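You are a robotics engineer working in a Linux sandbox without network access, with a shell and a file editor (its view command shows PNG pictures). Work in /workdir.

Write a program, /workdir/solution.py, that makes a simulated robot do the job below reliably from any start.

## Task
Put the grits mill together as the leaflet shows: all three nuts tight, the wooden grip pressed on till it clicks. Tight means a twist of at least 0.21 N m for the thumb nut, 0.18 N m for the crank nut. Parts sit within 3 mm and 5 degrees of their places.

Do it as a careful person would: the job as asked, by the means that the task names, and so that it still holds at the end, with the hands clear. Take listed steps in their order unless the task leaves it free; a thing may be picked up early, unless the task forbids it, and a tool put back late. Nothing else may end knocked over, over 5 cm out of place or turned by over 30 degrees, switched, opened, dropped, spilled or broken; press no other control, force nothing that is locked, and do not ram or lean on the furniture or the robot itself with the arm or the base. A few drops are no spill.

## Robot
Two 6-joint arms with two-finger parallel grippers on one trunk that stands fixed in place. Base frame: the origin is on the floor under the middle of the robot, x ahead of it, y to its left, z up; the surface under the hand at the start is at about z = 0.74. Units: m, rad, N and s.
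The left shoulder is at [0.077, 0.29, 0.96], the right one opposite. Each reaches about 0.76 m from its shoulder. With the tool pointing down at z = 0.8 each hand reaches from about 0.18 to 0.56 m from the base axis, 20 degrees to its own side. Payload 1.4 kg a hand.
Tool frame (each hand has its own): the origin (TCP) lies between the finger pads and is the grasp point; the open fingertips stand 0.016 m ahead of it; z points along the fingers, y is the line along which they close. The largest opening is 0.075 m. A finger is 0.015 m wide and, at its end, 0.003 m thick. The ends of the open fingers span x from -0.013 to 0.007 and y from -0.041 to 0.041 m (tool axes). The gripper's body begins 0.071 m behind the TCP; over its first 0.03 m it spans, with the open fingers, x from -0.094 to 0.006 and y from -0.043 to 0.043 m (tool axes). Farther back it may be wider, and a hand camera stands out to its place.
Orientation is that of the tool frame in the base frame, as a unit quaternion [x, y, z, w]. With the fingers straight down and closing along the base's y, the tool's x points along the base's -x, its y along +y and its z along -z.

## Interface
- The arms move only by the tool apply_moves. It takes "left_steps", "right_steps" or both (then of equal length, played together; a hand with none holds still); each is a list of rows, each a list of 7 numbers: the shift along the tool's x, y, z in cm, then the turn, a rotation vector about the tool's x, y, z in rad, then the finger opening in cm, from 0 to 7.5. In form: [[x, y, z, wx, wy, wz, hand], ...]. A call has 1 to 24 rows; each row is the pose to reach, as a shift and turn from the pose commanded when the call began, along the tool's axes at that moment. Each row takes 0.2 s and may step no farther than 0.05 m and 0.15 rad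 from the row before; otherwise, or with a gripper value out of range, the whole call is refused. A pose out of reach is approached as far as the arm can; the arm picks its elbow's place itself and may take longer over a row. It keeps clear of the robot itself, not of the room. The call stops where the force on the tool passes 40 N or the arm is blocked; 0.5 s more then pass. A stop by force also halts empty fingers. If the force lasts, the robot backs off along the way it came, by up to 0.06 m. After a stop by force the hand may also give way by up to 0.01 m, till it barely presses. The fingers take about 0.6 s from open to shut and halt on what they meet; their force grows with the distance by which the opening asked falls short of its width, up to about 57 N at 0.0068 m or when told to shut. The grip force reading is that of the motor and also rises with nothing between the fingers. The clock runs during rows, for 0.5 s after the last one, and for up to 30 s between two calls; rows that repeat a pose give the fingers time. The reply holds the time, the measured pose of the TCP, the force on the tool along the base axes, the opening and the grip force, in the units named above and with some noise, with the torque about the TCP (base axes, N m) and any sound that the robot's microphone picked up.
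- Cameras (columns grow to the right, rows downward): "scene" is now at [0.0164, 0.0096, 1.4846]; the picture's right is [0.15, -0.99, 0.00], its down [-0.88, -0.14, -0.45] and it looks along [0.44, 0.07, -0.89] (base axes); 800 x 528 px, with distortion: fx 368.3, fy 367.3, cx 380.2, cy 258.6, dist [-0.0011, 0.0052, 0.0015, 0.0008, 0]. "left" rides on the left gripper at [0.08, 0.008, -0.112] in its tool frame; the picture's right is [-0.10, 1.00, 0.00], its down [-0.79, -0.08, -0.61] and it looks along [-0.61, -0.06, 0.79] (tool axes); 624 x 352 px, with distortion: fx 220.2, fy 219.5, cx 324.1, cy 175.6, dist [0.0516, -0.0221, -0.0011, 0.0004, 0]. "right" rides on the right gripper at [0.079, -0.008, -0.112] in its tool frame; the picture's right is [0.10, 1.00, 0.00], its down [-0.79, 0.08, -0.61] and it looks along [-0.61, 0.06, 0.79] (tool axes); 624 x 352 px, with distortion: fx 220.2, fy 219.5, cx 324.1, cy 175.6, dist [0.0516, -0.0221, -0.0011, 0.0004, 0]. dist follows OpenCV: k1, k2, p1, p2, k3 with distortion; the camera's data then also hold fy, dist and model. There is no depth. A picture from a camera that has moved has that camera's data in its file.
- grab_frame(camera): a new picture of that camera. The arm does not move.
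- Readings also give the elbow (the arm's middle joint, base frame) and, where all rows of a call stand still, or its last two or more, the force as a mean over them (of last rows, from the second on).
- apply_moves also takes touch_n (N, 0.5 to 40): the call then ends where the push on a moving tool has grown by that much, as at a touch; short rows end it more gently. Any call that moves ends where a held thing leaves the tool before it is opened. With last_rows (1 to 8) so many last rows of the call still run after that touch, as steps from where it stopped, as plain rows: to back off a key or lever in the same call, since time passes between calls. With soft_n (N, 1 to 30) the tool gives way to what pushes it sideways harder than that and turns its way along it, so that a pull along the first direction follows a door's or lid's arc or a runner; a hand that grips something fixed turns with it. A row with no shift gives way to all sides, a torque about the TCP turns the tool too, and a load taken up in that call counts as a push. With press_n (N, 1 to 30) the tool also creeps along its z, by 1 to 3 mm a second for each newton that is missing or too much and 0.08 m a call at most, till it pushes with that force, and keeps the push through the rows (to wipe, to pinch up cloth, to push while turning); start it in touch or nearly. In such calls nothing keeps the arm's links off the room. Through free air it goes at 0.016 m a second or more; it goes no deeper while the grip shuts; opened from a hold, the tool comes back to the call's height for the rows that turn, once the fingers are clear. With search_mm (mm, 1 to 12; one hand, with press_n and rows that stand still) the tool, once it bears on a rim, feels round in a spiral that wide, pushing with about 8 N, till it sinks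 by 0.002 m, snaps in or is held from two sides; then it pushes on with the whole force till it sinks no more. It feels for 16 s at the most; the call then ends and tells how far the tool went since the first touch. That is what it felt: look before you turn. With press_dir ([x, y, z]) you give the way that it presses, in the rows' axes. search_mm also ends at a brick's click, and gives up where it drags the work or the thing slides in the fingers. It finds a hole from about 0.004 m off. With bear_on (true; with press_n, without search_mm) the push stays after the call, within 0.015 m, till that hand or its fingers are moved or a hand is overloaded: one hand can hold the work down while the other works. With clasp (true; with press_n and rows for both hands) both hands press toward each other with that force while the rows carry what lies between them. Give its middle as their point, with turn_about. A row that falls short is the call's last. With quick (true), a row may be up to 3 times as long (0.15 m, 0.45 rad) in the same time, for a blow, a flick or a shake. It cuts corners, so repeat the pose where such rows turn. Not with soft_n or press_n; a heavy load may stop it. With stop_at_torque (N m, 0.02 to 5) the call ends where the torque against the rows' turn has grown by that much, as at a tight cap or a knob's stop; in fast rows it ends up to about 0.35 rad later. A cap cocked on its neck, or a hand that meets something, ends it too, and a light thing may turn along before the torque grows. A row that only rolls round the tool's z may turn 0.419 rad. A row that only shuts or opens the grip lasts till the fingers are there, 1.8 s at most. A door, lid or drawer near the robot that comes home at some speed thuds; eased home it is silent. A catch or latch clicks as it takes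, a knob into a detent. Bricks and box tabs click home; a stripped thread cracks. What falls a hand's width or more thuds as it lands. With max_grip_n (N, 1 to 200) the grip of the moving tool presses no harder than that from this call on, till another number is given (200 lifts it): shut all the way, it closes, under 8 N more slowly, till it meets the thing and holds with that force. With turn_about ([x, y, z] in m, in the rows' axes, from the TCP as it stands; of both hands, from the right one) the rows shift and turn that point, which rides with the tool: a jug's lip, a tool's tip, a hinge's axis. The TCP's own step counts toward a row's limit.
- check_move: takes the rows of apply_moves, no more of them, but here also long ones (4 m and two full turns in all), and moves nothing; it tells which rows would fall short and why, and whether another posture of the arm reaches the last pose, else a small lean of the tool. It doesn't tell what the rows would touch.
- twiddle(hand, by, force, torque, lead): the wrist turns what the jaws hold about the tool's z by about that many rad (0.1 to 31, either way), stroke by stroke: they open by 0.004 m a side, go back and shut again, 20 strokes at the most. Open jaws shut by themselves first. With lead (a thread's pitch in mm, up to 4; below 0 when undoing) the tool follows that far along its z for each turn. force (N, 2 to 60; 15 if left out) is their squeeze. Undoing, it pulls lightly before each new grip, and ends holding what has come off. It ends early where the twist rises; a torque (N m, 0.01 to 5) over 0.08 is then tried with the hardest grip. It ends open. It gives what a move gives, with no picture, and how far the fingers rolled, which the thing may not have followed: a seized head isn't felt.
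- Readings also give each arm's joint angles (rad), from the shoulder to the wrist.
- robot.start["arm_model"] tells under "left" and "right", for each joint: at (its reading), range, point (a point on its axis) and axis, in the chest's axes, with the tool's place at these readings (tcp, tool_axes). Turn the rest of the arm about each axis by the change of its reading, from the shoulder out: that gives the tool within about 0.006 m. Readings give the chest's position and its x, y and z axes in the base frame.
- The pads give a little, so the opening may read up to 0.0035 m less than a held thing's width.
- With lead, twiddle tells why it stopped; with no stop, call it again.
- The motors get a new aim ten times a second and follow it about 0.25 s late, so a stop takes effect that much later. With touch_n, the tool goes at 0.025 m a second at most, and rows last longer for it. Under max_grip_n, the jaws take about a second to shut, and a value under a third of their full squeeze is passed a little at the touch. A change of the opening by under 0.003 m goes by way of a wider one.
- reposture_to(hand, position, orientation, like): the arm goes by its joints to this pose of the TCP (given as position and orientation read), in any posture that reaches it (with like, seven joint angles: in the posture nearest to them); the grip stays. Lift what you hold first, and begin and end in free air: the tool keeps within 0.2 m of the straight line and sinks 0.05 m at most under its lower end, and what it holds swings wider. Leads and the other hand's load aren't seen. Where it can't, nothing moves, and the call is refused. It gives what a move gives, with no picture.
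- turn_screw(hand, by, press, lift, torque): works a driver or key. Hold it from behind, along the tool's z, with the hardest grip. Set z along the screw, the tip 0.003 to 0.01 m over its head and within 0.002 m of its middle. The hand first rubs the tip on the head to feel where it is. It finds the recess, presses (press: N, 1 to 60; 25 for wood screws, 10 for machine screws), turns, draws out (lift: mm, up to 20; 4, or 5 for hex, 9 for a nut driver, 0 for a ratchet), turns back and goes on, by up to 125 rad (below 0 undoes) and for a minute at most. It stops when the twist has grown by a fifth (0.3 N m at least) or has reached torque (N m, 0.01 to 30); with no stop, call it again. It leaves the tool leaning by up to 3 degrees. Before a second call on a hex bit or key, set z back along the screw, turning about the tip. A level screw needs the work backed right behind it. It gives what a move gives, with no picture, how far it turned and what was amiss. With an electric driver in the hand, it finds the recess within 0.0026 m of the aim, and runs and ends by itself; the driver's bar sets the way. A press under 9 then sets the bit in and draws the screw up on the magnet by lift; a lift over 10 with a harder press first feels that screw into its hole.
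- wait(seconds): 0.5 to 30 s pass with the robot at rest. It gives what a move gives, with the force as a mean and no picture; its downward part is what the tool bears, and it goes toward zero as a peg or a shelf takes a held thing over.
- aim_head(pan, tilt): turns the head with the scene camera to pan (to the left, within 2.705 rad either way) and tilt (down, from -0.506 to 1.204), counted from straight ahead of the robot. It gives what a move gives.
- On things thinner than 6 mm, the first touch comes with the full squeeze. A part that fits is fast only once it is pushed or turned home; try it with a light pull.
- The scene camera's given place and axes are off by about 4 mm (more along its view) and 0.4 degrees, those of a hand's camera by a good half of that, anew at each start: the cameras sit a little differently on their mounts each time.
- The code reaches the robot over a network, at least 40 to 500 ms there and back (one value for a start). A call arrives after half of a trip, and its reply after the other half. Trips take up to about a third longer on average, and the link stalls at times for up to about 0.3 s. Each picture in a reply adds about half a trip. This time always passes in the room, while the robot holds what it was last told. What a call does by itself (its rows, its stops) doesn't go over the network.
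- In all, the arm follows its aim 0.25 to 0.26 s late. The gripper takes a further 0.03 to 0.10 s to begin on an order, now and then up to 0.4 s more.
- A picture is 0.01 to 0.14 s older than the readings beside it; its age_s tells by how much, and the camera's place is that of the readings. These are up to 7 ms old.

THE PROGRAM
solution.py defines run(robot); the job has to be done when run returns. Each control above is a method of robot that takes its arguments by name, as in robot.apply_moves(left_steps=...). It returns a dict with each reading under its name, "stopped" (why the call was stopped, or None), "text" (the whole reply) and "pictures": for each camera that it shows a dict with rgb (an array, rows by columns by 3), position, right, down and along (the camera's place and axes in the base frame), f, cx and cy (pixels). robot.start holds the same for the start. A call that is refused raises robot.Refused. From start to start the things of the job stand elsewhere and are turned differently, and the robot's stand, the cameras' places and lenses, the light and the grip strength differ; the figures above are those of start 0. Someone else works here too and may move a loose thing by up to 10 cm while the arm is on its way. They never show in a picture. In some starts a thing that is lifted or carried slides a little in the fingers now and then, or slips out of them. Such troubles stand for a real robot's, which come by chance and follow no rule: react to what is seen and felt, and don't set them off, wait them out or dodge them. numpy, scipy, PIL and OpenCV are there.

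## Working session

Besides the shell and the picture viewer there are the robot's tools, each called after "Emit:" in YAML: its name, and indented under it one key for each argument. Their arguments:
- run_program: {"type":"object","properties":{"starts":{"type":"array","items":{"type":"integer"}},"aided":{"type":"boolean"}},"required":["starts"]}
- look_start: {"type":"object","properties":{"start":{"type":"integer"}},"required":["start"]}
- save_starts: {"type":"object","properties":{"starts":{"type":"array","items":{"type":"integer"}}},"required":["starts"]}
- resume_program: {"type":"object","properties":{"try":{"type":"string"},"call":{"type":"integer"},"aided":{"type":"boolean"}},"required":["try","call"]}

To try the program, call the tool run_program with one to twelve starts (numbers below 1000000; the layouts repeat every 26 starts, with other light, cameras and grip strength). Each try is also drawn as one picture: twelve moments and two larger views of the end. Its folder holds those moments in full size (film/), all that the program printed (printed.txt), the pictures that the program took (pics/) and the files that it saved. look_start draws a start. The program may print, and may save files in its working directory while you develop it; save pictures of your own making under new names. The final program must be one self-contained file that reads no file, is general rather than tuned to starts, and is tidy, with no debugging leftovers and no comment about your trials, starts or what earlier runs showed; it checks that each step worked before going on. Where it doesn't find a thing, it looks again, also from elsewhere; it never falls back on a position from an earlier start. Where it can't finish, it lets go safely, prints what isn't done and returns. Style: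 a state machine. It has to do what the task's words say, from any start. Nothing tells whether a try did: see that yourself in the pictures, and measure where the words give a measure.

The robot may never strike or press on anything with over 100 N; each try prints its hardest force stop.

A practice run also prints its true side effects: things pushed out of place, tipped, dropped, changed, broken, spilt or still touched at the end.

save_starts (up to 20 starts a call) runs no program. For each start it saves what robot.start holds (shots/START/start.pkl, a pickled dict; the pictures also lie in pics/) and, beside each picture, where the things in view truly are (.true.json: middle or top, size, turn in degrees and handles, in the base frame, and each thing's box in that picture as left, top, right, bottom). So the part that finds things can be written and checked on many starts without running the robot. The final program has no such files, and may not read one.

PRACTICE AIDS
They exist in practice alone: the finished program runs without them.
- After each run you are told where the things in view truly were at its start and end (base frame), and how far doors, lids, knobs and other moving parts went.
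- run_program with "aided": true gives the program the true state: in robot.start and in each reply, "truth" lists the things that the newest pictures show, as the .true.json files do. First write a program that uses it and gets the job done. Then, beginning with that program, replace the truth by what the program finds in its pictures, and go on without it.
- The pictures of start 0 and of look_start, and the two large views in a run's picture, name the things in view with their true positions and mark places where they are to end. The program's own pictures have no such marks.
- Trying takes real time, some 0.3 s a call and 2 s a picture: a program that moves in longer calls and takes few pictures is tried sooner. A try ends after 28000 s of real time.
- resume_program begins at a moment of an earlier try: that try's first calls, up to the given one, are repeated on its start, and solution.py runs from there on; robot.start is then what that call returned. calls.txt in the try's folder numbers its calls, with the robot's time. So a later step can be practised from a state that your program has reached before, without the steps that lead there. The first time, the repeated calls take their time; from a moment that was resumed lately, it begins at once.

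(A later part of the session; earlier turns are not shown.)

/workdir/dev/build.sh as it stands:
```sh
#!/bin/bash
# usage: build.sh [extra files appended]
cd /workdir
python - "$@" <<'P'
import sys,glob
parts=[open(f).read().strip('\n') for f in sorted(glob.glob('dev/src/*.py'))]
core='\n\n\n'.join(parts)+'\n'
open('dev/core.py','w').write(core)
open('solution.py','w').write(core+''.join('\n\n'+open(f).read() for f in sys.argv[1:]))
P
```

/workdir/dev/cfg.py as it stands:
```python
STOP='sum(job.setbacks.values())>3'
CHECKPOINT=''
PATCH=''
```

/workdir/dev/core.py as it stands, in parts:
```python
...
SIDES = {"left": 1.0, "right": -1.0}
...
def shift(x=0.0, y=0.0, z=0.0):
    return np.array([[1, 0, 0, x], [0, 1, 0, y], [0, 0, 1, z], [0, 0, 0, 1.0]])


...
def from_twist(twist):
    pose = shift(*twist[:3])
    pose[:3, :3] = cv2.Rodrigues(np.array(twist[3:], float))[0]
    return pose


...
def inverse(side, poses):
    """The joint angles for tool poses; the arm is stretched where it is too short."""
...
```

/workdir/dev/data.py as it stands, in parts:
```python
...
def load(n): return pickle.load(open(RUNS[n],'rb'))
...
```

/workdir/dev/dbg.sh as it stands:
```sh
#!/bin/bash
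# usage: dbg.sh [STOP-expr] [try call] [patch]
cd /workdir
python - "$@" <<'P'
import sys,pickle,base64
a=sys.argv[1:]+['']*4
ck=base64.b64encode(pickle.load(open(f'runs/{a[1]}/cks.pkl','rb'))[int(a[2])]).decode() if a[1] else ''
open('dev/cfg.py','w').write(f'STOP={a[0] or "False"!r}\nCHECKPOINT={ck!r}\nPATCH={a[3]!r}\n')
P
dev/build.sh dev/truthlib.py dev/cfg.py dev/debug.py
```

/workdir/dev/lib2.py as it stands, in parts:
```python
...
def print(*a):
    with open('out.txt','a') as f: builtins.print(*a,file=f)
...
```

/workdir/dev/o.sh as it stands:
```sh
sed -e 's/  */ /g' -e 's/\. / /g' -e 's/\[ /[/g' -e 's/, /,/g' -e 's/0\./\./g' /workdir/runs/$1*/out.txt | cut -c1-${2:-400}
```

Emit:
run_program:
  starts: [0,14,17,22]
  aided: true

```text
start 0: the program ran to its end; ended at 789 s after 368 calls; force stops 0; side effects: none; picture: runs/017_start0/film.png
truly, at the start (base frame, m): grits mill base middle [0.347, 0.074, 0.789], turned -34.0 degrees; meal pan middle [0.474, 0.516, 0.761], turned 105.0 degrees; bed stone middle [0.317, 0.49, 0.767], turned 29.0 degrees; mill spindle middle [0.474, 0.313, 0.821], turned -89.0 degrees; runner stone middle [0.277, 0.324, 0.769], turned -77.0 degrees; stone case middle [0.483, -0.205, 0.779], turned -90.0 degrees; hopper middle [0.361, -0.27, 0.777], turned 153.0 degrees; mill crank middle [0.246, -0.216, 0.764], turned -89.0 degrees; thumb nut middle [0.344, -0.382, 0.747], turned 30.0 degrees; thumb nut middle [0.57, -0.164, 0.747], turned -134.0 degrees; crank nut middle [0.212, -0.122, 0.748], turned 1.0 degrees; crank grip middle [0.271, -0.326, 0.77], turned 6.0 degrees; white board middle [0.395, -0.205, 0.745], turned -90.0 degrees; white board middle [0.402, 0.392, 0.76], turned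 -89.0 degrees; leaflet middle [0.734, 0.133, 0.873], turned -82.0 degrees
truly, at the end (base frame, m): grits mill base middle [0.347, 0.074, 0.789], turned -34.0 degrees; meal pan middle [0.347, 0.074, 0.765], turned 44.0 degrees; mill spindle middle [0.347, 0.073, 0.831], turned -114.0 degrees; runner stone middle [0.347, 0.073, 0.813], turned -175.0 degrees; stone case middle [0.346, 0.074, 0.809], turned -34.0 degrees; hopper middle [0.361, -0.27, 0.777], turned 153.0 degrees; mill crank middle [0.246, -0.216, 0.764], turned -89.0 degrees; thumb nut middle [0.344, -0.382, 0.747], turned 30.0 degrees; thumb nut middle [0.282, 0.117, 0.835], turned -19.0 degrees; crank nut middle [0.212, -0.122, 0.748], turned 1.0 degrees; crank grip middle [0.271, -0.326, 0.77], turned 6.0 degrees; white board middle [0.395, -0.205, 0.745], turned -90.0 degrees; white board middle [0.402, 0.392, 0.76], turned -89.0 degrees
t789 thumb nut 2: no grasp brings the thumb nut 2 on | thumb nut 2: no grasp brings the thumb nut 2 on | thumb nut 2: no grasp brings the thumb nut 2 on | thumb nut 2: no grasp brings the thumb nut 2 on | debug stop

start 14: the program ran to its end; ended at 1638 s after 881 calls; force stops 0; side effects: none; picture: runs/017_start14/film.png
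truly, at the start (base frame, m): grits mill base middle [0.394, 0.074, 0.789], turned -177.0 degrees; meal pan middle [0.608, 0.074, 0.751], turned 76.0 degrees; bed stone middle [0.684, 0.339, 0.763], turned 166.0 degrees; mill spindle middle [0.576, 0.264, 0.821], turned -88.0 degrees; runner stone middle [0.478, 0.307, 0.769], turned -60.0 degrees; stone case middle [0.574, -0.377, 0.779], turned 64.0 degrees; hopper middle [0.531, -0.197, 0.777], turned -43.0 degrees; mill crank middle [0.383, -0.277, 0.764], turned -169.0 degrees; thumb nut middle [0.405, -0.105, 0.747], turned 93.0 degrees; thumb nut middle [0.302, -0.086, 0.747], turned 32.0 degrees; crank nut middle [0.384, -0.409, 0.748], turned -121.0 degrees; crank grip middle [0.442, -0.435, 0.76], turned 40.0 degrees; white board middle [0.503, 0.342, 0.76], turned -88.0 degrees; white board middle [0.495, -0.255, 0.745], turned -90.0 degrees
truly, at the end (base frame, m): grits mill base middle [0.394, 0.074, 0.789], turned -177.0 degrees; meal pan middle [0.394, 0.074, 0.765], turned 51.0 degrees; mill spindle middle [0.393, 0.073, 0.832], turned -132.0 degrees; runner stone middle [0.393, 0.073, 0.813], turned -72.0 degrees; stone case middle [0.394, 0.074, 0.809], turned -177.0 degrees; hopper middle [0.397, 0.072, 0.856], turned 19.0 degrees; mill crank middle [0.411, 0.049, 0.885], turned -84.0 degrees; thumb nut middle [0.472, 0.077, 0.835], turned 91.0 degrees; thumb nut middle [0.316, 0.07, 0.835], turned 39.0 degrees; crank nut middle [0.384, -0.409, 0.748], turned -121.0 degrees; crank grip middle [0.442, -0.435, 0.76], turned 40.0 degrees; white board middle [0.503, 0.342, 0.76], turned -88.0 degrees; white board middle [0.495, -0.255, 0.745], turned -90.0 degrees; leaflet middle [0.813,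 0.006, 0.873], turned -90.0 degrees
t1638 hopper: it jams on its way down | crank: it does not go on | crank: the crank is not where it was | crank: it does not sit in its place | debug stop

start 17: the program ran to its end; ended at 664 s after 291 calls; force stops 0; side effects: none; picture: runs/017_start17/film.png
truly, at the start (base frame, m): grits mill base middle [0.372, 0.159, 0.789], turned -29.0 degrees; meal pan middle [0.484, 0.505, 0.761], turned 106.0 degrees; bed stone middle [0.324, 0.571, 0.763], turned 90.0 degrees; mill spindle middle [0.49, 0.342, 0.821], turned -89.0 degrees; runner stone middle [0.3, 0.374, 0.769], turned 12.0 degrees; stone case middle [0.565, -0.179, 0.779], turned 88.0 degrees; hopper middle [0.573, 0.028, 0.767], turned 57.0 degrees; mill crank middle [0.261, -0.297, 0.754], turned -111.0 degrees; thumb nut middle [0.418, -0.098, 0.757], turned -12.0 degrees; thumb nut middle [0.466, -0.297, 0.747], turned -124.0 degrees; crank nut middle [0.337, -0.278, 0.758], turned -75.0 degrees; crank grip middle [0.413, -0.262, 0.77], turned -153.0 degrees; white board middle [0.445, -0.155, 0.745], turned -90.0 degrees; white board middle [0.419, 0.421, 0.76], turned -89.0 degrees
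truly, at the end (base frame, m): grits mill base middle [0.348, 0.122, 0.789], turned -27.0 degrees; meal pan middle [0.348, 0.123, 0.765], turned 52.0 degrees; bed stone middle [0.348, 0.122, 0.791], turned 34.0 degrees; mill spindle middle [0.348, 0.123, 0.832], turned -106.0 degrees; runner stone middle [0.347, 0.123, 0.813], turned -48.0 degrees; stone case middle [0.347, 0.123, 0.809], turned 153.0 degrees; hopper middle [0.573, 0.028, 0.767], turned 57.0 degrees; mill crank middle [0.261, -0.297, 0.754], turned -111.0 degrees; thumb nut middle [0.418, -0.098, 0.757], turned -12.0 degrees; thumb nut middle [0.466, -0.297, 0.747], turned -124.0 degrees; crank nut middle [0.337, -0.278, 0.758], turned -75.0 degrees; crank grip middle [0.413, -0.262, 0.77], turned -153.0 degrees; white board middle [0.445, -0.155, 0.745], turned -90.0 degrees; white board middle [0.419, 0.421, 0.76], turned -89.0 degrees
t663 thumb nut 1: no grasp brings the thumb nut 1 on | thumb nut 1: no grasp brings the thumb nut 1 on | thumb nut 1: no grasp brings the thumb nut 1 on | thumb nut 1: no grasp brings the thumb nut 1 on | debug stop

start 22: the program ran to its end; ended at 1620 s after 744 calls; force stops 0; side effects: mill hopper is still touched; picture: runs/017_start22/film.png
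truly, at the start (base frame, m): grits mill base middle [0.477, 0.106, 0.789], turned -58.0 degrees; meal pan middle [0.462, 0.532, 0.761], turned 107.0 degrees; bed stone middle [0.25, 0.442, 0.767], turned 20.0 degrees; mill spindle middle [0.457, 0.345, 0.821], turned -89.0 degrees; runner stone middle [0.279, 0.2, 0.759], turned -173.0 degrees; stone case middle [0.513, -0.123, 0.779], turned 11.0 degrees; hopper middle [0.277, 0.022, 0.767], turned -56.0 degrees; mill crank middle [0.383, -0.218, 0.764], turned 4.0 degrees; thumb nut middle [0.255, -0.136, 0.747], turned 47.0 degrees; thumb nut middle [0.396, -0.347, 0.747], turned -57.0 degrees; crank nut middle [0.224, -0.27, 0.748], turned 21.0 degrees; crank grip middle [0.311, -0.122, 0.77], turned -103.0 degrees; white board middle [0.416, -0.203, 0.745], turned -96.0 degrees; white board middle [0.385, 0.423, 0.76], turned -89.0 degrees
truly, at the end (base frame, m): grits mill base middle [0.415, 0.074, 0.789], turned -56.0 degrees; meal pan middle [0.415, 0.074, 0.765], turned 39.0 degrees; bed stone middle [0.415, 0.074, 0.791], turned -113.0 degrees; mill spindle middle [0.415, 0.074, 0.831], turned -123.0 degrees; runner stone middle [0.415, 0.075, 0.813], turned 179.0 degrees; stone case middle [0.414, 0.074, 0.809], turned 124.0 degrees; hopper middle [0.497, -0.274, 0.777], turned -95.0 degrees; mill crank middle [0.383, -0.218, 0.764], turned 4.0 degrees; thumb nut middle [0.371, 0.139, 0.835], turned -171.0 degrees; thumb nut middle [0.458, 0.009, 0.835], turned -113.0 degrees; crank nut middle [0.224, -0.27, 0.748], turned 21.0 degrees; crank grip middle [0.311, -0.122, 0.77], turned -103.0 degrees; white board middle [0.416, -0.203, 0.745], turned -96.0 degrees; white board middle [0.385,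 0.423, 0.76], turned -89.0 degrees
t1620 thumb nut 1: the fingers met something | hopper: the fingers met something | hopper: the fingers met something | hopper: the fingers met something | debug stop
```

```bash
cd /workdir; dev/o.sh 017_start0 150 | head -150
```

```text
bash: dev/o.sh: Permission denied
```

```bash
cd /workdir; cut -c1-330 p/fake.txt | sed -e 's/<\([a-z 12]*\): no grasp[^>]*>/<NG \1>/g' -e 's/[0-9]*c [0-9]*p cpu//'
```

```text
0 793s 79 panL beeL speL rueL38 caeR50 th1R ~l th2R38 ~l horR38 crkR crtL74 ~l H1.1/0.0 ~l grpR OK
1 571s 241 crkR2> DRAGr:10cm[ 0.37 -0.07] panL beeL speL38 rueR38 caeR th1R ~r(4s) <NG thumb nut 2> <NG thumb nut 2> <NG thumb nut 2> <NG thumb nut 2> <thumb nut 2: no grasp brings the t
2 930s 81 horR>(13s) DRAGr38:15cm[0.35 0.04] panL beeL-22 speL rueR62 caeR62 th1R-58>(13s) th1R38 ~l(3s) th2R ~r horR38 crkR2 crtR ~l/-2.6 H1.1/0.0 ~l grpR OK
3 844s 58 horR>(16s) DRAGl:16cm[0.37 0.08] panL beeL speL rueL38 caeR50 th1R50 ~l th2R ~l horR50 crkR crtR38 ~l H1.3/0.0 ~l grpR OK
4 900s 59 th1R>(8s) th2R>(10s) DRAGl:12cm[0.38 0.08] panL beeL62 speL rueL38 caeR50 th1R50 ~l th2R ~l horL38 crkR crtR50 ~l H1.3/0.0 ~l/-2.6 grpR98 OK
5 880s 64 horR>(17s) DRAGr38:14cm[0.37 0.07] panL beeL speL rueL38 caeR50 th1R14 ~r th2L50 ~l/-2.6 horR38 crkR50 crtR38 ~l H1.3/-2.9 ~l ~l H1.3/0.0(4s) ~l/-2.6 grpR OK
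6 824s 181 panL beeL38 speL rueL38 caeR50 th1L ~r th2L74 ~l horL crkR38 crtR50 ~l H1.3/0.0 ~l <NG grip> <NG grip> <NG grip> <NG grip> <NG grip> <NG grip> <grip: 
7 864s 45 crtR>(7s) DRAGl38:17cm[0.37 0.07] panL beeL14 speL38 rueL38 caeR74 th1R38 ~l th2R ~l horR38 crkR crtR38 ~l H1.3/0.0 ~l/-2.6 grpR OK
8 940s 66 horR>(10s) grpL>(12s) DRAGl62:20cm[0.4  0.06] panL74 beeL speL38 rueL38 caeR98 th1R ~r th2R50 ~l horR50 crkR50 crtR50 ~l H1.3/-2.9 ~l ~l H1.3/0.0 ~l/-2.6 grpL38 OK
9 912s 49 horR>(9s) crtR>(8s) DRAGl62:17cm[0.4  0.05] panL beeL speL38 rueL38 caeR62 th1R ~r th2R50 ~l horR50 crkR crtR50 ~l H1.3/0.0 ~l/-2.4 grpR OK
10 941s 46 panL50 beeL50 speL rueL38 caeR62 th1L ~l th2L86>(9s) th2L ~l horR50 crkL38 crtR74 ~l H1.3/-1.6 ~l/-1.6 ~l H1.3/0.0 ~l/-2.6 grpR38 OK
11 469s 191 DRAGl:3cm[0.37 0.06] panL beeL62 speL rueL-58>(5s) rueL38 caeR50 <NG thumb nut 1> <NG thumb nut 1> <NG thumb nut 1> <NG thumb nut 1> <thumb nut 1: no grasp brings the thumb n
12 899s 78 DRAGl:3cm[ 0.39 -0.07] panL62 beeL62 speL38 rueR62 caeR62 th1R-94>(28s) th1L110 ~l th2R ~r horR62 crkR crtR ~r H1.3/-2.4 ~r/-2.1 ~r H1.3/0.0 ~r/-2.4 grpR OK
13 825s 36 horR>(12s) DRAGl:9cm[0.4  0.07] panL62 beeL speL50 rueL38 caeR74 th1L ~l/-2.6 th2R50 ~l horR50 crkR crtR50 ~l H1.3/0.0 ~l/-2.6 grpR OK
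14 792s 30 panL50 beeL86 speL50 rueL38 caeR50 th1R ~l th2L ~l/-2.6 horR50 crkR38 crtR50 ~l H1.3/0.0 ~l/-2.6 grpR OK
15 873s 34 DRAGl:7cm[0.39 0.09] panL beeL speL38 rueL62 caeR62 th1R74 ~l th2L50 ~l horR50 crkL74 crtL62 ~l H1.3/-1.3 ~l/-1.3 ~l H1.3/0.0 ~l/-2.6 grpR38 OK
16 942s 105 horR>(18s) DRAGr:12cm[ 0.37 -0.07] panL beeL38 speL38 rueL74 caeR th1R ~l th2R ~r horR crkR2 crtR-58>(20s) crtL110 ~r H1.3/-2.4 ~r/-2.4 ~r H1.3/0.0 ~r grpR OK
17 800s 44 DRAGl:7cm[0.35 0.09] panL beeL50 speL rueL38 caeR50 th1R38 ~l th2R ~l horL62 crkR crtR38 ~l H1.1/0.0(4s) ~l grpR OK
18 888s 54 horR>(14s) DRAGl38:14cm[0.37 0.07] panL beeL speL rueL38 caeR50 th1R ~l th2R62 ~l horR38 crkR crtR38 ~l H1.3/0.0 ~l/-2.6 grpR OK
19 804s 45 DRAGl50:17cm[0.37 0.06] panL beeL62 speL rueL38 caeR50 th1R38 ~l th2R ~r horR38 crkR crtR38 ~l H1.1/0.0 ~l grpR OK
20 942s 48 DRAGl:5cm[0.36 0.09] panL beeL62 speL rueL38 caeR50 th1L50 ~l th2L38 ~l horR50 crkL crtL ~l H1.3/1.8 ~r/1.8 ~l H1.3/0.0 ~l/-2.6 grpR-58 OK
21 888s 47 DRAGr:6cm[0.35 0.04] panL beeL14 speL rueR98 caeR38 th1R-10 ~l th2R38 ~l horR50 crkR38 crtL ~l H1.1/-3.1 ~l/-3.1 ~l H1.1/0.0 ~l grpR38 OK
22 921s 57 horR>(9s) DRAGl:11cm[0.38 0.07] panL beeL speL rueR62 caeR50 th1L ~r th2R38 ~l horR38 crkR50 crtL74 ~l H1.3/-2.9 ~l ~l H1.3/0.0 ~l/-2.6 grpR OK
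23 825s 33 DRAGl:10cm[0.37 0.08] panL beeL speL rueL38 caeR50 th1R38 ~l th2R62 ~l horR50 crkR crtR50 ~l H1.1/0.0 ~l grpR OK
24 872s 36 DRAGl:7cm[0.32 0.11] panL beeL speL rueL38 caeR50 th1R50 ~l th2R38 ~l horL crkR2>(4s) crkR crtL ~l H1.1/0.0 ~l grpR OK
25 923s 62 horR>(10s) DRAGl38:15cm[0.37 0.06] panL beeL speL rueR62 caeR50 th1L ~l th2R50 ~l horR38 crkR crtR38 ~l H1.3/0.0 ~l/-2.6 grpR OK
```

```bash
cd /workdir; cat > dev/o.sh <<'E'
sed -e 's/  */ /g' -e 's/\. / /g' -e 's/\.\]/]/g' -e 's/\[ /[/g' -e 's/ \]/]/g' -e 's/, /,/g' -e 's/\b0\./\./g' -e 's/  */ /g' -e 's/ tilt / T/' -e 's/ yaw / Y/' -e 's/ cpu[0-9]*//' -e 's/thumb nut /tn/' -e 's/ stone//' /workdir/runs/$1/out.txt | cut -c1-${2:-400}
E
chmod +x dev/o.sh; dev/o.sh 017_start0 150 | grep -v " rec . s \|CHOOSE\|LET_GO\|PICK\|CHECK" | head -142
```

```text
#0 t0 SURVEY base
dbg ocate(name)[0]
 ~~~~~~~~~~~^^^^^^
 File "solution.py",line 655,in locate
 pose,rates = self.locate(self.parent[name])
 ~~~~~~~~~~~^^^^^^
KeyError: 'base'

dbg ocate(name)[0]
 ~~~~~~~~~~~^^^^^^
 File "solution.py",line 655,in locate
 pose,rates = self.locate(self.parent[name])
 ~~~~~~~~~~~^^^^^^
KeyError: 'base'

#9 t14 CALIBRATE base
 look 12 l bae67 e[-6 -0 -0] T0/0 Y146/-34
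 look 14 l bae66 e[-6 -0 -0] T0/0 Y146/-34
 look 19 r bae67 e[-5 0 0] T0/0 Y146/-34
 look 21 r bae64 e[-5 -0 0] T0/0 Y146/-34
#24 t63 FIND pan
 look 27 l e[-6 2 -1] T2/0 Y-0/105
 rec 27 l pan True e[-5 2 1] T1/0 Y-0/105
 plan left .26 True [34.2 7.4 75.2]
 look 29 l pan72 e[-5 2 0] T0/0 Y-0/105
 hold pan 2.0 56.6 [-1.4 -1.5 -.2 .7 -3 -2.1] e[-8 0 0] T0/1 Y-0/108
#33 t82 INSERT pan
 look 36 l bae68 pan66 est[-4.2 -2.8 110.4] true[-4.1 -2.8 109] T1/1 Y-19/44
 mill est[-4.2 -2.8 110.4] true[-4.1 -2.8 109] T1/1 Y-19/44
 lower .039 est[-2.5 -3.5 40.7] true[-2.8 -3.1 39] T1/1 Y-19/44
 look 42 l bae61 pan77 est[-1.7 -4.1 40.1] true[-2.8 -3.1 39] T1/1 Y-19/44
 mill est[-1.7 -4.1 40.1] true[-2.8 -3.1 39] T1/1 Y-19/44
 land .034 [0 0] est[2.5 -1.2 28.9] true[.6 -.8 28] T1/1 Y-19/44
 passed True est[2.5 -1.2 28.9] true[.6 -.8 28] T1/1 Y-19/44
 lower .012 est[1.7 -1.7 15.3] true[-0 0 14] T1/0 Y-19/44
 released est[0 0 15.3] true[-0 0 14] T0/0 Y-19/44
 look 51 l bae62 pan79 est[1 -.9 14.8] true[-0 0 14] T0/0 Y-19/44
#54 t119 FIND bed
 look 56 l e[-6 1 -0] T0/0 Y-0/29
 rec 56 l bed True e[-4 2 0] T0/0 Y-0/29
 plan left .26 True [34.2 7.4 77.2]
 look 58 l bee80 e[-4 2 0] T0/0 Y-0/29
 hold bed 22.599999999999998 56.8 [.2 -.4 .7 1.4 .7 2.2] e[-4 2 0] T0/0 Y-0/29
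#62 t134 INSERT bed
 look 65 l bae63 bee76 est[.8 1.3 108] true[1.7 1.1 107] T0/0 Y-4/-4
 mill est[.8 1.3 108] true[1.7 1.1 107] T0/0 Y-4/-4
 lower .05 est[-2.1 .4 51.2] true[-1.9 1.1 51] T1/0 Y-4/-5
 look 70 l bae61 bee75 est[-2.3 1.3 51.6] true[-1.9 1.1 51] T1/0 Y-4/-5
 mill est[-2.3 1.3 51.6] true[-1.9 1.1 51] T1/0 Y-4/-5
 land .045 [0 0] est[-1 1.6 45.7] true[-1.4 .3 45] T0/1 Y-4/-5
 passed False est[-.7 2.3 46.4] true[-.6 .8 45] T2/1 Y-5/-5
 look 78 l bae60 bee76 est[-.8 .4 50.6] true[-.6 .8 50] T0/0 Y-13/-14
 mill est[-.8 .4 50.6] true[-.6 .8 50] T0/0 Y-13/-14
 land .045 [0 0] est[-.4 1.9 44.7] true[-0 0 44] T1/1 Y-13/-13
 passed False est[.3 1.6 45.6] true[.8 .6 44] T1/1 Y-14/-14
 look 85 l bae61 bee74 est[-.8 .2 50] true[-.6 .8 49] T0/0 Y-23/-23
 mill est[-.8 .2 50] true[-.6 .8 49] T0/0 Y-23/-23
 land .045 [0 0] est[-.4 1.3 44.2] true[-0 0 43] T0/0 Y-23/-23
 passed False est[.4 1 44.5] true[.8 .6 43] T2/1 Y-24/-24
 look 93 l bae61 bee74 est[-.6 .2 50.6] true[-0 0 50] T0/0 Y-32/-32
 mill est[-.6 .2 50.6] true[-0 0 50] T0/0 Y-32/-32
 land .045 [0 0] est[.8 1.8 39.7] true[-0 0 39] T1/1 Y-32/-33
 passed True est[.8 1.8 39.7] true[-0 0 39] T1/1 Y-32/-33
 lower .032 est[.7 1.8 34.9] true[-0 0 35] T1/1 Y-32/-33
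 released est[0 0 34.9] true[-0 0 34] T0/0 Y-32/-33
 look 102 l bae70 bee80 est[.1 -0 35.2] true[-0 0 34] T1/0 Y-32/-33
#105 t209 FIND spindle
 look 108 l bae70 e[-6 1 0] T0/0 Y-89/-89
 rec 108 l spindle True e[-6 1 1] T1/0 Y-89/-89
 plan left .26 True [34.2 7.4 75.8]
 look 110 l bae67 spe68 e[-6 1 2] T1/0 Y-89/-89
 hold spindle 11.1 56.7 [-1 -.1 -.8 1.5 -3.2 7.4] e[-6 1 2] T1/0 Y-89/-89
#114 t227 INSERT spindle
 look 116 l bae79 spe66 est[-1.5 1.9 82.2] true[-1.7 2.5 80.5] T1/1 Y-34/-124
 mill est[-1.5 1.9 82.2] true[-1.7 2.5 80.5] T1/1 Y-34/-124
 lower .073 est[-2.3 1.2 74.4] true[-3.3 1.4 72.5] T1/1 Y-34/-124
 look 119 l bae80 spe68 est[-3.2 1.1 74.3] true[-3.3 1.4 72.5] T1/1 Y-35/-124
 mill est[-3.2 1.1 74.3] true[-3.3 1.4 72.5] T1/1 Y-35/-124
 land .068 [0 0] est[.6 .9 61.5] true[-1.4 .3 60.5] T2/1 Y-34/-124
 passed True est[.6 .9 61.5] true[-1.4 .3 60.5] T2/1 Y-34/-124
 lower .05 est[-.8 1.3 50.7] true[-1.4 .3 49.5] T2/2 Y-34/-124
 look 125 l bae79 spe63 est[-2.2 .1 50.9] true[-1.4 .3 49.5] T1/2 Y-34/-124
 mill est[-2.2 .1 50.9] true[-1.4 .3 49.5] T1/2 Y-34/-124
 land .045 [0 0] est[-2.5 .5 39.5] true[-2.8 .5 38.5] T2/3 Y-34/-123
 passed True est[-2.5 .5 39.5] true[-2.8 .5 38.5] T2/3 Y-34/-123
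 look 133 l bae77 spe62 est[-2.3 .4 29.7] true[-1.9 1.1 28.5] T2/2 Y-34/-123
 mill est[-2.3 .4 29.7] true[-1.9 1.1 28.5] T2/2 Y-34/-123
 land .027888050554467175 [0 0] est[-.6 1.3 21.1] true[-1.4 .3 21.5] T1/2 Y-33/-122
 passed True est[-.6 1.3 21.1] true[-1.4 .3 21.5] T1/2 Y-33/-122
 lower .018 est[-1.2 1.3 19.8] true[-1.4 .3 20.5] T1/2 Y-33/-122
 released est[0 -0 20] true[-0 0 19.5] T0/0 Y-33/-122
 look 143 l bae75 spe68 est[.5 -.1 22.6] true[-0 0 19.5] T1/0 Y-33/-122
#146 t276 FIND runner
 look 148 l bae64 e[-6 0 0] T0/0 Y0/-77
 rec 148 l runner True e[-5 2 -1] T1/0 Y0/-77
 plan left .38 True [34.2 7.4 79.2]
 look 150 l rue72 e[-5 2 -1] T0/0 Y0/-77
 hold runner 27.599999999999998 56.8 [.2 .6 -.2 .5 -.4 8] e[-6 2 -1] T0/0 Y0/-77
#154 t292 INSERT runner
 look 156 l bae83 rue65 est[.3 .9 177] true[.8 .6 175] T0/0 Y-4/-156
 mill est[.3 .9 177] true[.8 .6 175] T0/0 Y-4/-156
 lower .154 est[-2.9 .5 155.8] true[-3.3 1.4 155] T1/1 Y-4/-156
 look 159 l bae83 rue65 est[-3 1.8 155.9] true[-3.3 1.4 155] T1/1 Y-5/-156
 mill est[-3 1.8 155.9] true[-3.3 1.4 155] T1/1 Y-5/-156
 land .149 [0 0] est[1 1.1 142.8] true[.8 .6 142] T2/2 Y-5/-156
 passed True est[1 1.1 142.8] true[.8 .6 142] T2/2 Y-5/-156
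 lower .08 est[-.2 1.6 81.9] true[-.6 .8 80] T2/2 Y-5/-156
 look 166 l bae69 rue62 est[-1 .9 81.3] true[-.6 .8 80] T2/2 Y-5/-156
 mill est[-1 .9 81.3] true[-.6 .8 80] T2/2 Y-5/-156
 land .075 [0 0] est[-.9 .9 74.8] true[-1.4 .3 74] T2/2 Y-5/-157
 passed False est[-1.4 1.1 75.4] true[-1.4 .3 74] T0/1 Y-5/-157
 look 174 l bae66 rue66 est[-.4 1.3 77.7] true[-.6 .8 77] T1/1 Y-14/-165
 mill est[-.4 1.3 77.7] true[-.6 .8 77] T1/1 Y-14/-165
 land .075 [0 0] est[.5 .9 73.8] true[-.6 .8 74] T1/1 Y-14/-166
 passed False est[-.3 1.9 73.3] true[-1.4 .3 74] T0/0 Y-14/-166
 look 182 l bae66 rue70 est[-.6 .1 78.2] true[-.6 .8 77] T0/0 Y-23/-174
 mill est[-.6 .1 78.2] true[-.6 .8 77] T0/0 Y-23/-174
 land .075 [0 0] est[1.9 1.2 69.6] true[.8 .6 70] T2/1 Y-23/-175
 passed True est[1.9 1.2 69.6] true[.8 .6 70] T2/1 Y-23/-175
 lower .052 est[.3 2 54.6] true[-.6 .8 55] T1/1 Y-23/-175
 released est[0 0 54.6] true[-.6 .8 54] T0/0 Y-23/-175
 look 191 l bae72 rue65 est[-.2 .3 55.4] true[-.6 .8 54] T1/0 Y-23/-175
#194 t362 FIND case
 look 197 r bae69 e[-5 -0 -0] T0/0 Y90/-90
 rec 197 r case True e[-3 -1 -2] T1/0 Y90/-90
 plan right .5 True [34.2 7.4 77.8]
 look 199 r cae72 e[-4 -1 -2] T1/0 Y90/-90
 hold case 52.2 56.3 [-.8 1.4 -1.5 -3.8 -5 -3.1] e[-4 -4 -2] T1/0 Y90/-90
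#203 t382 INSERT case
 look 205 r bae63 cae63 bee39 spe32 est[.9 .3 174.3] true[2.2 .3 174] T1/1 Y-34/-34
 mill est[.9 .3 174.3] true[2.2 .3 174] T1/1 Y-34/-34
 lower .081 est[3.4 3.4 80] true[4.1 2.8 80] T1/2 Y-34/-34
 look 212 r bae62 cae65 est[3.7 2.2 80.5] true[4.1 2.8 80] T1/2 Y-34/-34
 mill est[3.7 2.2 80.5] true[4.1 2.8 80] T1/2 Y-34/-34
 land .076 [0 0] est[2.1 3.1 69.8] true[-.3 2.2 69] T2/3 Y-34/-34
 passed True est[2.1 3.1 69.8] true[-.3 2.2 69] T2/3 Y-34/-34
 lower .059 est[2.1 3.8 58.9] true[-.3 2.2 59] T2/2 Y-34/-34
 look 218 r bae65 cae66 rue19 est[-.9 2.4 59.6] true[-.3 2.2 59] T2/2 Y-34/-34
 mill est[-.9 2.4 59.6] true[-.3 2.2 59] T2/2 Y-34/-34
 land .054 [0 0] est[.2 2.8 48.8] true[.3 1.4 49] T2/2 Y-34/-34
 passed True est[.2 2.8 48.8] true[.3 1.4 49] T2/2 Y-34/-34
 lower .038 est[.6 2.2 41.4] true[.3 1.4 41] T1/2 Y-34/-34
```

```bash
cd /workdir; dev/o.sh 017_start14 150 | grep -v " rec . s \|CHOOSE\|LET_GO\|PICK\|CHECK\| mill " | awk '/FIND tn1/{p=1} /FIND tn2/{p=0} p' | sed 's/est\[.*\] true/ /' | head -42
```

```text
#241 t451 FIND tn1
 look 244 r bae74 e[0 1 0] T0/0 Y0/93
 rec 244 r tn1 True e[0 -1 0] T0/0 Y0/93
 plan left .38 True [47.3 7.7 82.7]
 look 249 l bae65 th164 e[-0 -1 -0] T0/0 Y0/93
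 hold tn1 26.8 57.7 [-2.8 .8 .3 2.9 -8.1 -0] e[-2 -1 -1] T0/0 Y0/93
#253 t481 INSERT tn1
 look 255 l bae73 th181  [76.9 -4 120.5] T1/0 Y-13/126
 lower .102  [79.9 -3.2 102.5] T0/1 Y-13/125
 look 258 l bae74 th181  [79.9 -3.2 102.5] T1/1 Y-13/125
 land .097 [0 0]  [78.1 -1.1 95.5] T2/0 Y-13/125
 look 264 l bae72 th179 bee13  [78.1 -1.1 95.5] T1/0 Y-13/125
 passed True  [78.1 -1.1 95.5] T1/0 Y-13/125
 turn 265 -1.05 False Mz .06 F [-1.8 2.1 1.5] w .0268  [78.1 -1.1 95.5] T1/0 Y-73/66 
 released  [78.1 -1.1 95.5] T0/0 Y-73/66
 look 269 l bae55 th186  [78.1 -1.1 95.5] T0/0 Y-73/66
#269 t506 SCREW tn1
 stroke left .26 -2.64
 look 272 l bae78 th179 bee16  [78.1 -1.1 95.5] T0/0 Y-73/66
 hold tn1 26.8 57.8 [1.1 2 -.6 -7.8 .1 5.9]  [78.1 -1.1 95.5] T0/0 Y-73/66
 turn 277 -2.64 False Mz .06 F [-3.6 2 1.6] w .0268  [78.1 -1.1 94.5] T0/0 Y-73/-85 
 turn 282 -2.64 False Mz .02 F [-4.6 1.8 1.4] w .0267  [78.1 -1.1 94.5] T0/0 Y-73/123 
 turn 287 -2.64 False Mz .02 F [-1.9 1.2 2.3] w .0264  [78.1 -1.1 93.5] T0/0 Y-73/-28 
 turn 292 -2.64 False Mz .05 F [-3.6 -.1 .8] w .0266  [78.1 -1.1 93.5] T0/0 Y-73/-180 
 turn 297 -2.64 False Mz .03 F [-1.4 -.8 3.2] w .0268  [78.1 -1.1 92.5] T0/0 Y-73/28 
 ! 301 stopped in row 4 (left hand): the torque grew by the amount asked; the commanded pose is now the measured one
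 turn 301 -2.64 True Mz -.08 F [.3 .1 -.6] w .0269  [78.1 -1.1 92.5] T0/0 Y-73/17 
 turn 306 -.6 False Mz .03 F [3.1 -1 .8] w .0266  [78.1 -1.1 92.5] T0/0 Y-73/-16 
 turn 311 -2.64 False Mz .08 F [-2 1.4 2] w .0266  [78.1 -1.1 91.5] T0/0 Y-73/-168 
 turn 316 -2.64 False Mz .01 F [-3.8 1 1.5] w .0265  [78.1 -1.1 91.5] T0/0 Y-73/41 
 turn 321 -2.64 False Mz .04 F [-3.6 .3 .5] w .0269  [78.1 -1.1 90.5] T0/0 Y-73/-111 
 ! 325 stopped in row 5 (left hand): the torque grew by the amount asked; the commanded pose is now the measured one
 turn 325 -2.64 True Mz -.05 F [.4 -.6 1] w .0267  [78.1 -1.1 90.5] T0/0 Y-73/-125 
 turn 330 -.6 False Mz .04 F [1.4 -.8 -3.6] w .0264  [78.1 -1.1 90.5] T0/0 Y-73/-158 
 ! 334 stopped in row 5 (left hand): the torque grew by the amount asked; the commanded pose is now the measured one
 turn 334 -2.64 True Mz -.06 F [1 .5 2.7] w .0267  [78.1 -1.1 90.5] T0/0 Y-73/176 
 turn 339 -.6 False Mz .07 F [1.5 .5 -.7] w .0268  [78.1 -1.1 90.5] T0/0 Y-73/142 
 turn 344 -2.64 False Mz .07 F [-1.4 -.1 2.1] w .0266  [78.1 -1.1 90.5] T0/0 Y-73/-9 
 turn 349 -2.64 False Mz .04 F [-1.6 1.3 1.9] w .0264  [78.1 -1.1 89.5] T0/0 Y-73/-161 
 ! 353 stopped in row 5 (left hand): the torque grew by the amount asked; the commanded pose is now the measured one
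 turn 353 -2.64 True Mz -.02 F [-.3 0 -.6] w .0265  [78.1 -1.1 89.5] T0/0 Y-73/-177 
 turn 358 -.6 False Mz .07 F [3.4 0 1] w .0267  [78.1 -1.1 89.5] T0/0 Y-73/151 
```

```bash
cd /workdir; dev/o.sh 017_start14 150 | grep -v " rec . s \|CHOOSE\|LET_GO\|PICK\|CHECK\| mill " | awk '/FIND hopper/{p=1} p' > p/x.txt; wc -l p/x.txt; head -24 p/x.txt; echo ...; awk '/FIND crank/{p=1} p' p/x.txt | head -24; echo ...; tail -22 p/x.txt
```

```text
168 p/x.txt
#511 t1020 FIND hopper
 look 514 r bae62 e[1 -1 -0] T0/0 Y0/-43
 rec 514 r hopper True e[-0 -1 -0] T0/0 Y0/-43
 plan right .5 True [39.6 7.4 82.5]
 look 516 r bae64 hor68 e[0 -1 -1] T0/0 Y0/-43
 hold hopper 1.7 57.8 [-3.5 .3 .3 1 -5.5 6.4] e[-4 -3 -2] T0/3 Y0/-39
#520 t1042 INSERT hopper
 look 522 r bae79 hor60 est[3.6 11 183.8] true[3.6 10.8 183] T3/3 Y63/9
 look 527 r bae76 hor62 est[6.2 10.1 153.3] true[5.5 9.7 153] T1/2 Y64/10
 land .14362950684728684 [0 0] est[1.3 3.2 141.6] true[2.2 3.9 141] T2/2 Y65/11
 passed False est[.9 2.1 140.5] true[-.8 4 139] T1/1 Y65/11
 look 535 r bae79 hor63 est[2.6 7.9 154.6] true[2.4 7.9 154] T1/2 Y66/11
 land .14362950684728684 [1.5 0] est[1.5 2.7 139.5] true[2.2 2.9 140] T1/1 Y67/13
 passed True est[1.5 2.7 139.5] true[2.2 2.9 140] T1/1 Y67/13
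 look 543 r bae78 hor62 est[8.6 9.8 139] true[8.5 9.6 139] T1/1 Y67/13
 land .12784135716162173 [0 0] est[.7 2.2 123.1] true[.2 3 123] T2/2 Y68/13
 passed True est[.7 2.2 123.1] true[.2 3 123] T2/2 Y68/13
 look 551 r bae72 hor66 est[6.2 9.8 120.4] true[6.5 9.7 120] T0/1 Y68/13
 land .11069277870097863 [0 0] est[1.6 3.7 108.9] true[2.2 3.9 110] T1/1 Y69/14
 passed False est[2.2 4.2 107.7] true[2.3 5.9 108] T1/2 Y69/15
 look 558 r bae61 hor65 est[3.9 8.3 119.1] true[3.4 7.8 119] T2/2 Y69/15
 land .11069277870097863 [1.5 0] est[.9 1.5 107.6] true[1.2 2.9 108] T1/1 Y70/16
 passed False est[2.7 3 107.4] true[3.2 3.8 107] T1/1 Y70/16
 look 564 r bae68 hor66 est[6.1 7.5 119.2] true[6.4 7.7 119] T2/2 Y70/16
...
#647 t1242 FIND crank
 look 649 r bae78 bee28 e[-0 -0 -0] T0/0 Y-170/-169
 rec 649 r crank True e[0 -1 -1] T1/0 Y-170/-169
 plan right .38 True [39.5 7.4 88.6]
 look 651 r bae77 bee40 crk69 e[-0 -1 -0] T0/0 Y-170/-169
 hold crank 11.0 58.2 [-1.4 1.3 .1 -3.4 -.1 -3.5] e[-0 -1 -0] T0/0 Y-170/-169
#655 t1260 INSERT crank
 look 657 r bae67 crk60 rue29 est[-8.3 -36.4 183.5] true[-7.9 -36.6 182] T1/1 Y-102/-102
 look 661 r bae66 crk65 est[-3.1 -32.9 184.6] true[-2.7 -32.9 184] T1/2 Y-102/-102
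 land .17482772150070688 [0 0] est[-8.5 -38.1 169.7] true[-8.9 -36.6 169] T2/2 Y-102/-101
 passed True est[-8.5 -38.1 169.7] true[-8.9 -36.6 169] T2/2 Y-102/-101
 lower .168 est[-8.1 -37.4 170.8] true[-7.9 -35.6 170] T2/2 Y-102/-101
 look 668 r bae71 crk65 rue13 est[-8 -35.5 171.1] true[-7.9 -35.6 170] T2/2 Y-102/-101
 land .163 [0 0] est[-8.6 -39.3 158.2] true[-9 -38.6 158] T2/2 Y-101/-101
 passed True est[-8.6 -39.3 158.2] true[-9 -38.6 158] T2/2 Y-101/-101
 look 676 r bae71 crk66 est[-5.2 -34.6 177.9] true[-4.8 -34.8 177] T1/1 Y-101/-101
 land .16759363861095763 [0 0] est[-9.2 -39 162.6] true[-9 -38.6 163] T2/2 Y-100/-100
 passed True est[-9.2 -39 162.6] true[-9 -38.6 163] T2/2 Y-100/-100
 lower .161 est[-9.5 -38.2 163.7] true[-9 -37.6 163] T2/2 Y-100/-100
 look 681 r bae73 crk67 rue26 est[-8.9 -37.5 163.8] true[-9 -37.6 163] T2/2 Y-100/-100
 land .156 [0 0] est[-9 -38.4 155.7] true[-8 -37.6 156] T2/2 Y-100/-99
 passed False est[-8 -38.8 154.4] true[-7.9 -36.6 155] T1/2 Y-100/-99
 look 689 r bae69 crk63 est[-11 -35.3 163.4] true[-10.9 -35.5 163] T0/1 Y-108/-108
 land .156 [0 0] est[-13.2 -37 154.2] true[-11.9 -36.4 156] T2/2 Y-108/-108
...
 land .16603543524459694 [-.7 1.3] est[2.5 -36.6 165.3] true[3.1 -36.2 164] T3/2 Y-96/-96
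 passed False est[3.3 -36.5 163.9] true[4.2 -35.3 162] T2/2 Y-96/-96
 look 847 r bae73 crk70 rue27 spe29 est[7.2 -31.9 174.4] true[7.3 -32.4 174] T3/3 Y-96/-95
 land .16603543524459694 [-1.5 0] est[5.4 -33.3 165.5] true[6.3 -33.4 164] T2/2 Y-95/-95
 passed False est[2.1 -37.2 162.6] true[3.1 -36.2 162] T3/3 Y-95/-94
 look 855 r bae73 crk69 rue27 spe26 est[5.4 -33.5 173.9] true[5.2 -34.3 173] T3/3 Y-95/-94
 land .16603543524459694 [-.8 -1.3] est[7.4 -31.6 161.6] true[9.3 -33.5 160] T2/4 Y-94/-94
 passed True est[7.4 -31.6 161.6] true[9.3 -33.5 160] T2/4 Y-94/-94
 lower .161 est[16.7 -22.5 166] true[17.8 -24 163] T1/6 Y-94/-93
 look 862 r bae66 crk66 spe27 rue32 bee24 est[17.6 -23.8 163.7] true[17.8 -24 163] T5/6 Y-94/-93
 land .156 [0 0] est[8.5 -33.7 152] true[9.3 -33.5 151] T1/3 Y-93/-93
 passed True est[8.5 -33.7 152] true[9.3 -33.5 151] T1/3 Y-93/-93
 lower .144 est[10.9 -30.9 144.9] true[11.4 -30.6 143] T1/3 Y-93/-93
 released est[0 -41.1 146.6] true[15.7 -25.9 131] T2/28 Y-93/-84
 look 871 r bae65 rue13 hor26 crk21 spe31 bee25 est[0 -41.1 146.6] true[15.7 -25.9 131] T2/28 Y-93/-84
>>> crank: the crank is not where it was
#871 t1608 RECOVER crank
 released est[12.3 -35.2 159.1] true[15.7 -25.9 131] T1/28 Y-76/-84
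 look 877 l bae70 rue39 hor36 crk38 spe28 bee15 est[11.6 -37.2 150.3] true[15.7 -25.9 131] T1/28 Y-77/-84
 look 879 l bae61 cae38 crk26 hor34 bee21 est[12.1 -39.3 158.4] true[15.7 -25.9 131] T2/28 Y-77/-84
 look 881 l bae37 hor28 bee11 crk26 spe21 cae32 rue32 pan23 est[12.1 -39.4 158.4] true[15.7 -25.9 131] T2/28 Y-77/-84
>>> crank: it does not sit in its place
```

```bash
cd /workdir/dev; cat > cmds.py <<'E'
import sys,pickle; sys.path[:0]=['/workdir/dev']
from core import *
np.set_printoptions(suppress=True,linewidth=200,precision=3)
def rpose(r,h):
    T=shift(*r[h+'_position']); T[:3,:3]=Rotation.from_quat(r[h+'_orientation']).as_matrix(); return T
def moves(run):
    L=pickle.load(open(f'/workdir/runs/{run}/log.pkl','rb')); cmd={}; out=[]
    for n,(c,k,r) in enumerate(L):
        if c=='reposture_to':
            T=shift(*k['position']); T[:3,:3]=Rotation.from_quat(k['orientation']).as_matrix(); cmd[k['hand']]=T
        if c=='apply_moves':
            h='left' if 'left_steps' in k else 'right'
            if h not in cmd: continue
            Ts=np.array([cmd[h]]+[cmd[h]@from_twist(np.array(x[:6])/[100,100,100,1,1,1]) for x in k[h+'_steps']])
            cmd[h]=Ts[-1] if not r['stopped'] else rpose(r,h)
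            out.append(dict(n=n,h=h,c=inverse(h,Ts),q=np.delete(r[h+'_joint angles'],2),q0=np.delete(last[h+'_joint angles'],2),r=r,k=k))
        if 'left_joint angles' in r: last=r
    return out
if __name__=='__main__':
    for m in moves(sys.argv[1]):
        if int(sys.argv[2])<=m['n']<=int(sys.argv[3]): print(m['n'],m['h'][0],len(m['c'])-1,m['q'],'dq',((m['q']-m['q0'])*1000).round().astype(int),'lag',((m['c'][-1]-m['q'])*1000).round().astype(int))
E
python cmds.py 017_start14 521 534; python cmds.py 017_start0 35 48
```

```text
521 r 16 [ 0.904  0.576  1.089  0.948  1.435 -0.155] dq [ 609   -5 -478  489 -111 -207] lag [ -1   9   6  -7 -10  -2]
523 r 5 [ 0.876  0.532  1.201  0.873  1.375 -0.166] dq [-28 -44 112 -75 -60 -11] lag [ -7 -38  28 -29 -13  -2]
524 r 6 [ 0.878  0.531  1.258  0.808  1.377 -0.164] dq [  2  -1  57 -65   2   2] lag [ -2 -33  22 -26  -4  -1]
525 r 6 [ 0.88   0.532  1.321  0.74   1.375 -0.164] dq [  2   1  63 -68  -2   0] lag [ -3  -9  25 -26 -13  -1]
526 r 4 [ 0.88   0.532  1.283  0.768  1.377 -0.164] dq [  0   0 -38  28   2   0] lag [ 0 -9 -3 -7 -4  0]
528 r 4 [ 0.876  0.527  1.286  0.791  1.37  -0.173] dq [-4 -5  3 23 -7 -9] lag [ -6 -36  25  -4 -14  -5]
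529 r 5 [ 0.878  0.529  1.286  0.799  1.374 -0.178] dq [ 2  2  0  8  4 -5] lag [ -2 -11  -8   3   7  15]
530 r 5 [ 0.88   0.529  1.278  0.81   1.375 -0.182] dq [ 2  0 -8 11  1 -4] lag [-2 -9  0 -6  9 14]
531 r 5 [ 0.88   0.529  1.265  0.82   1.377 -0.188] dq [  0   0 -13  10   2  -6] lag [ 0 -9  5 -8 11 15]
532 r 6 [ 0.88   0.565  1.258  0.819  1.375 -0.187] dq [ 0 36 -7 -1 -2  1] lag [ 0 19 -1 -7  0 -1]
533 r 7 [ 0.881  0.518  1.349  0.738  1.379 -0.19 ] dq [  1 -47  91 -81   4  -3] lag [ -5 -28  13   1 -15  -8]
534 r 4 [ 0.883  0.518  1.295  0.777  1.379 -0.192] dq [  2   0 -54  39   0  -2] lag [ -2 -32   1  -5  -2   2]
35 l 4 [0.44  0.258 1.96  0.613 1.484 0.143] dq [  5 110   9  -3  -1  -2] lag [  4  14   4 -12 -16  -3]
37 l 4 [0.445 0.255 1.993 0.579 1.501 0.148] dq [  5  -3  33 -34  17   5] lag [  9 -23   8 -15   4  13]
38 l 5 [0.443 0.283 2.019 0.522 1.501 0.147] dq [ -2  28  26 -57   0  -1] lag [  2   9  13 -21  -3   2]
39 l 6 [0.445 0.314 2.051 0.457 1.503 0.148] dq [  2  31  32 -65   2   1] lag [  4  10  12 -18  -5   1]
40 l 6 [0.445 0.346 2.082 0.396 1.501 0.148] dq [  0  32  31 -61  -2   0] lag [  0  13   8 -19 -14   1]
41 l 6 [0.445 0.382 2.108 0.33  1.503 0.148] dq [  0  36  26 -66   2   0] lag [  0  15   5 -14  -4   1]
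43 l 5 [0.442 0.382 2.107 0.326 1.491 0.152] dq [ -3   0  -1  -4 -12   4] lag [ 2 -5 -9  5  2 13]
44 l 5 [0.443 0.382 2.107 0.326 1.487 0.154] dq [ 1  0  0  0 -4  2] lag [-1 -7 -8  3  2 13]
45 l 5 [0.443 0.382 2.107 0.325 1.489 0.15 ] dq [ 0  0  0 -1  2 -4] lag [ 0 -7 -8  3  2 17]
46 l 6 [0.443 0.421 2.108 0.319 1.489 0.15 ] dq [ 0 39  1 -6  0  0] lag [ 0 15 -9  2 -3  1]
47 l 6 [0.443 0.457 2.124 0.262 1.491 0.15 ] dq [  0  36  16 -57   2   0] lag [  0  20   7 -22  -5   1]
48 l 2 [0.442 0.457 2.122 0.264 1.491 0.15 ] dq [-1  0 -2  2  0  0] lag [ 1 -1 -2 -2  0  0]
```

```bash
cd /workdir/dev; python - <<'P'
from cmds import *
L=pickle.load(open('/workdir/runs/017_start14/log.pkl','rb'))
for n,(c,k,r) in enumerate(L):
    if c=='reposture_to' and k['hand']=='right':
        T=shift(*k['position']); T[:3,:3]=Rotation.from_quat(k['orientation']).as_matrix()
        print(n,((inverse('right',T)-np.delete(r['right_joint angles'],2))*1000).round(),[l[:150] for l in r['text'].split('\n') if not l.startswith(('left','right','t:','chest','head'))])
for run in ('017_start14','017_start0','017_start22'):
  M=moves(run)
  for h in SIDES:
    print(run,h,' '.join(f"{m['n']}:"+','.join('%d'%x for x in (m['c'][-1]-m['q'])*1000) for m in M if m['h']==h and m['q'][1]<-0.4 and np.allclose(m['c'][-1],m['c'][-2]))[:520])
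P
```

```text
3 [ 0. -0. -0.  0.  0.  0.] []
017_start14 left 2:-15,-10,14,6,-13,-16 14:-3,-9,13,6,-10,13 50:-11,-5,-16,10,7,-7 132:-13,-3,-16,4,8,-9 165:-10,-9,-13,6,-5,-4 202:-8,4,14,8,-11,-7 401:-11,-12,9,15,-14,-13 510:-15,-9,6,11,-18,-20
017_start14 right 4:-6,-3,7,11,-11,10 21:-8,-5,13,10,-11,-11 240:-11,-5,7,15,8,6 246:-8,-7,9,13,8,-7 409:-13,-9,13,13,15,-1 646:-6,-9,7,20,24,10 873:-10,0,4,-3,21,1
017_start0 left 3:-1,-5,9,8,-6,-2 16:-10,-7,11,8,5,3 53:-11,-9,-14,10,5,-9 104:-11,-9,7,6,-9,-14 145:-13,-7,9,10,-9,-14 193:-4,6,-13,8,-9,-9 350:-8,-7,-18,13,-11,-8
017_start0 right 6:-10,-5,9,11,-3,-12 23:-6,-12,14,-8,-6,-10 230:-10,-7,11,11,5,6 272:-11,-7,14,8,-9,-12 355:-15,-9,-11,11,0,-15 360:-10,-12,-9,10,1,8 365:-15,-12,-11,13,-16,-19
017_start22 left 2:-8,-9,11,10,-7,-9 15:-4,-7,11,8,8,11 28:-3,-10,9,13,-6,1 59:-6,-12,13,11,-9,11 89:-13,-5,6,15,5,1 149:-6,-10,11,11,10,11 177:-4,9,7,10,-9,9 181:-13,-9,-20,13,-13,-5 279:-10,-5,11,10,8,11 385:-11,-9,11,11,-13,-13 716:-8,-14,16,6,-11,-9
017_start22 right 5:0,-10,14,6,0,-2 22:-6,-2,7,11,-9,-8 44:-4,0,6,13,5,7 220:-4,-3,4,13,10,8 265:5,-5,6,13,14,19 271:-1,-5,-16,8,8,7 285:3,-9,-16,11,10,17 421:9,-5,7,13,0,5 726:10,-17,-4,20,10,19 736:9,-16,0,25,10,17
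```

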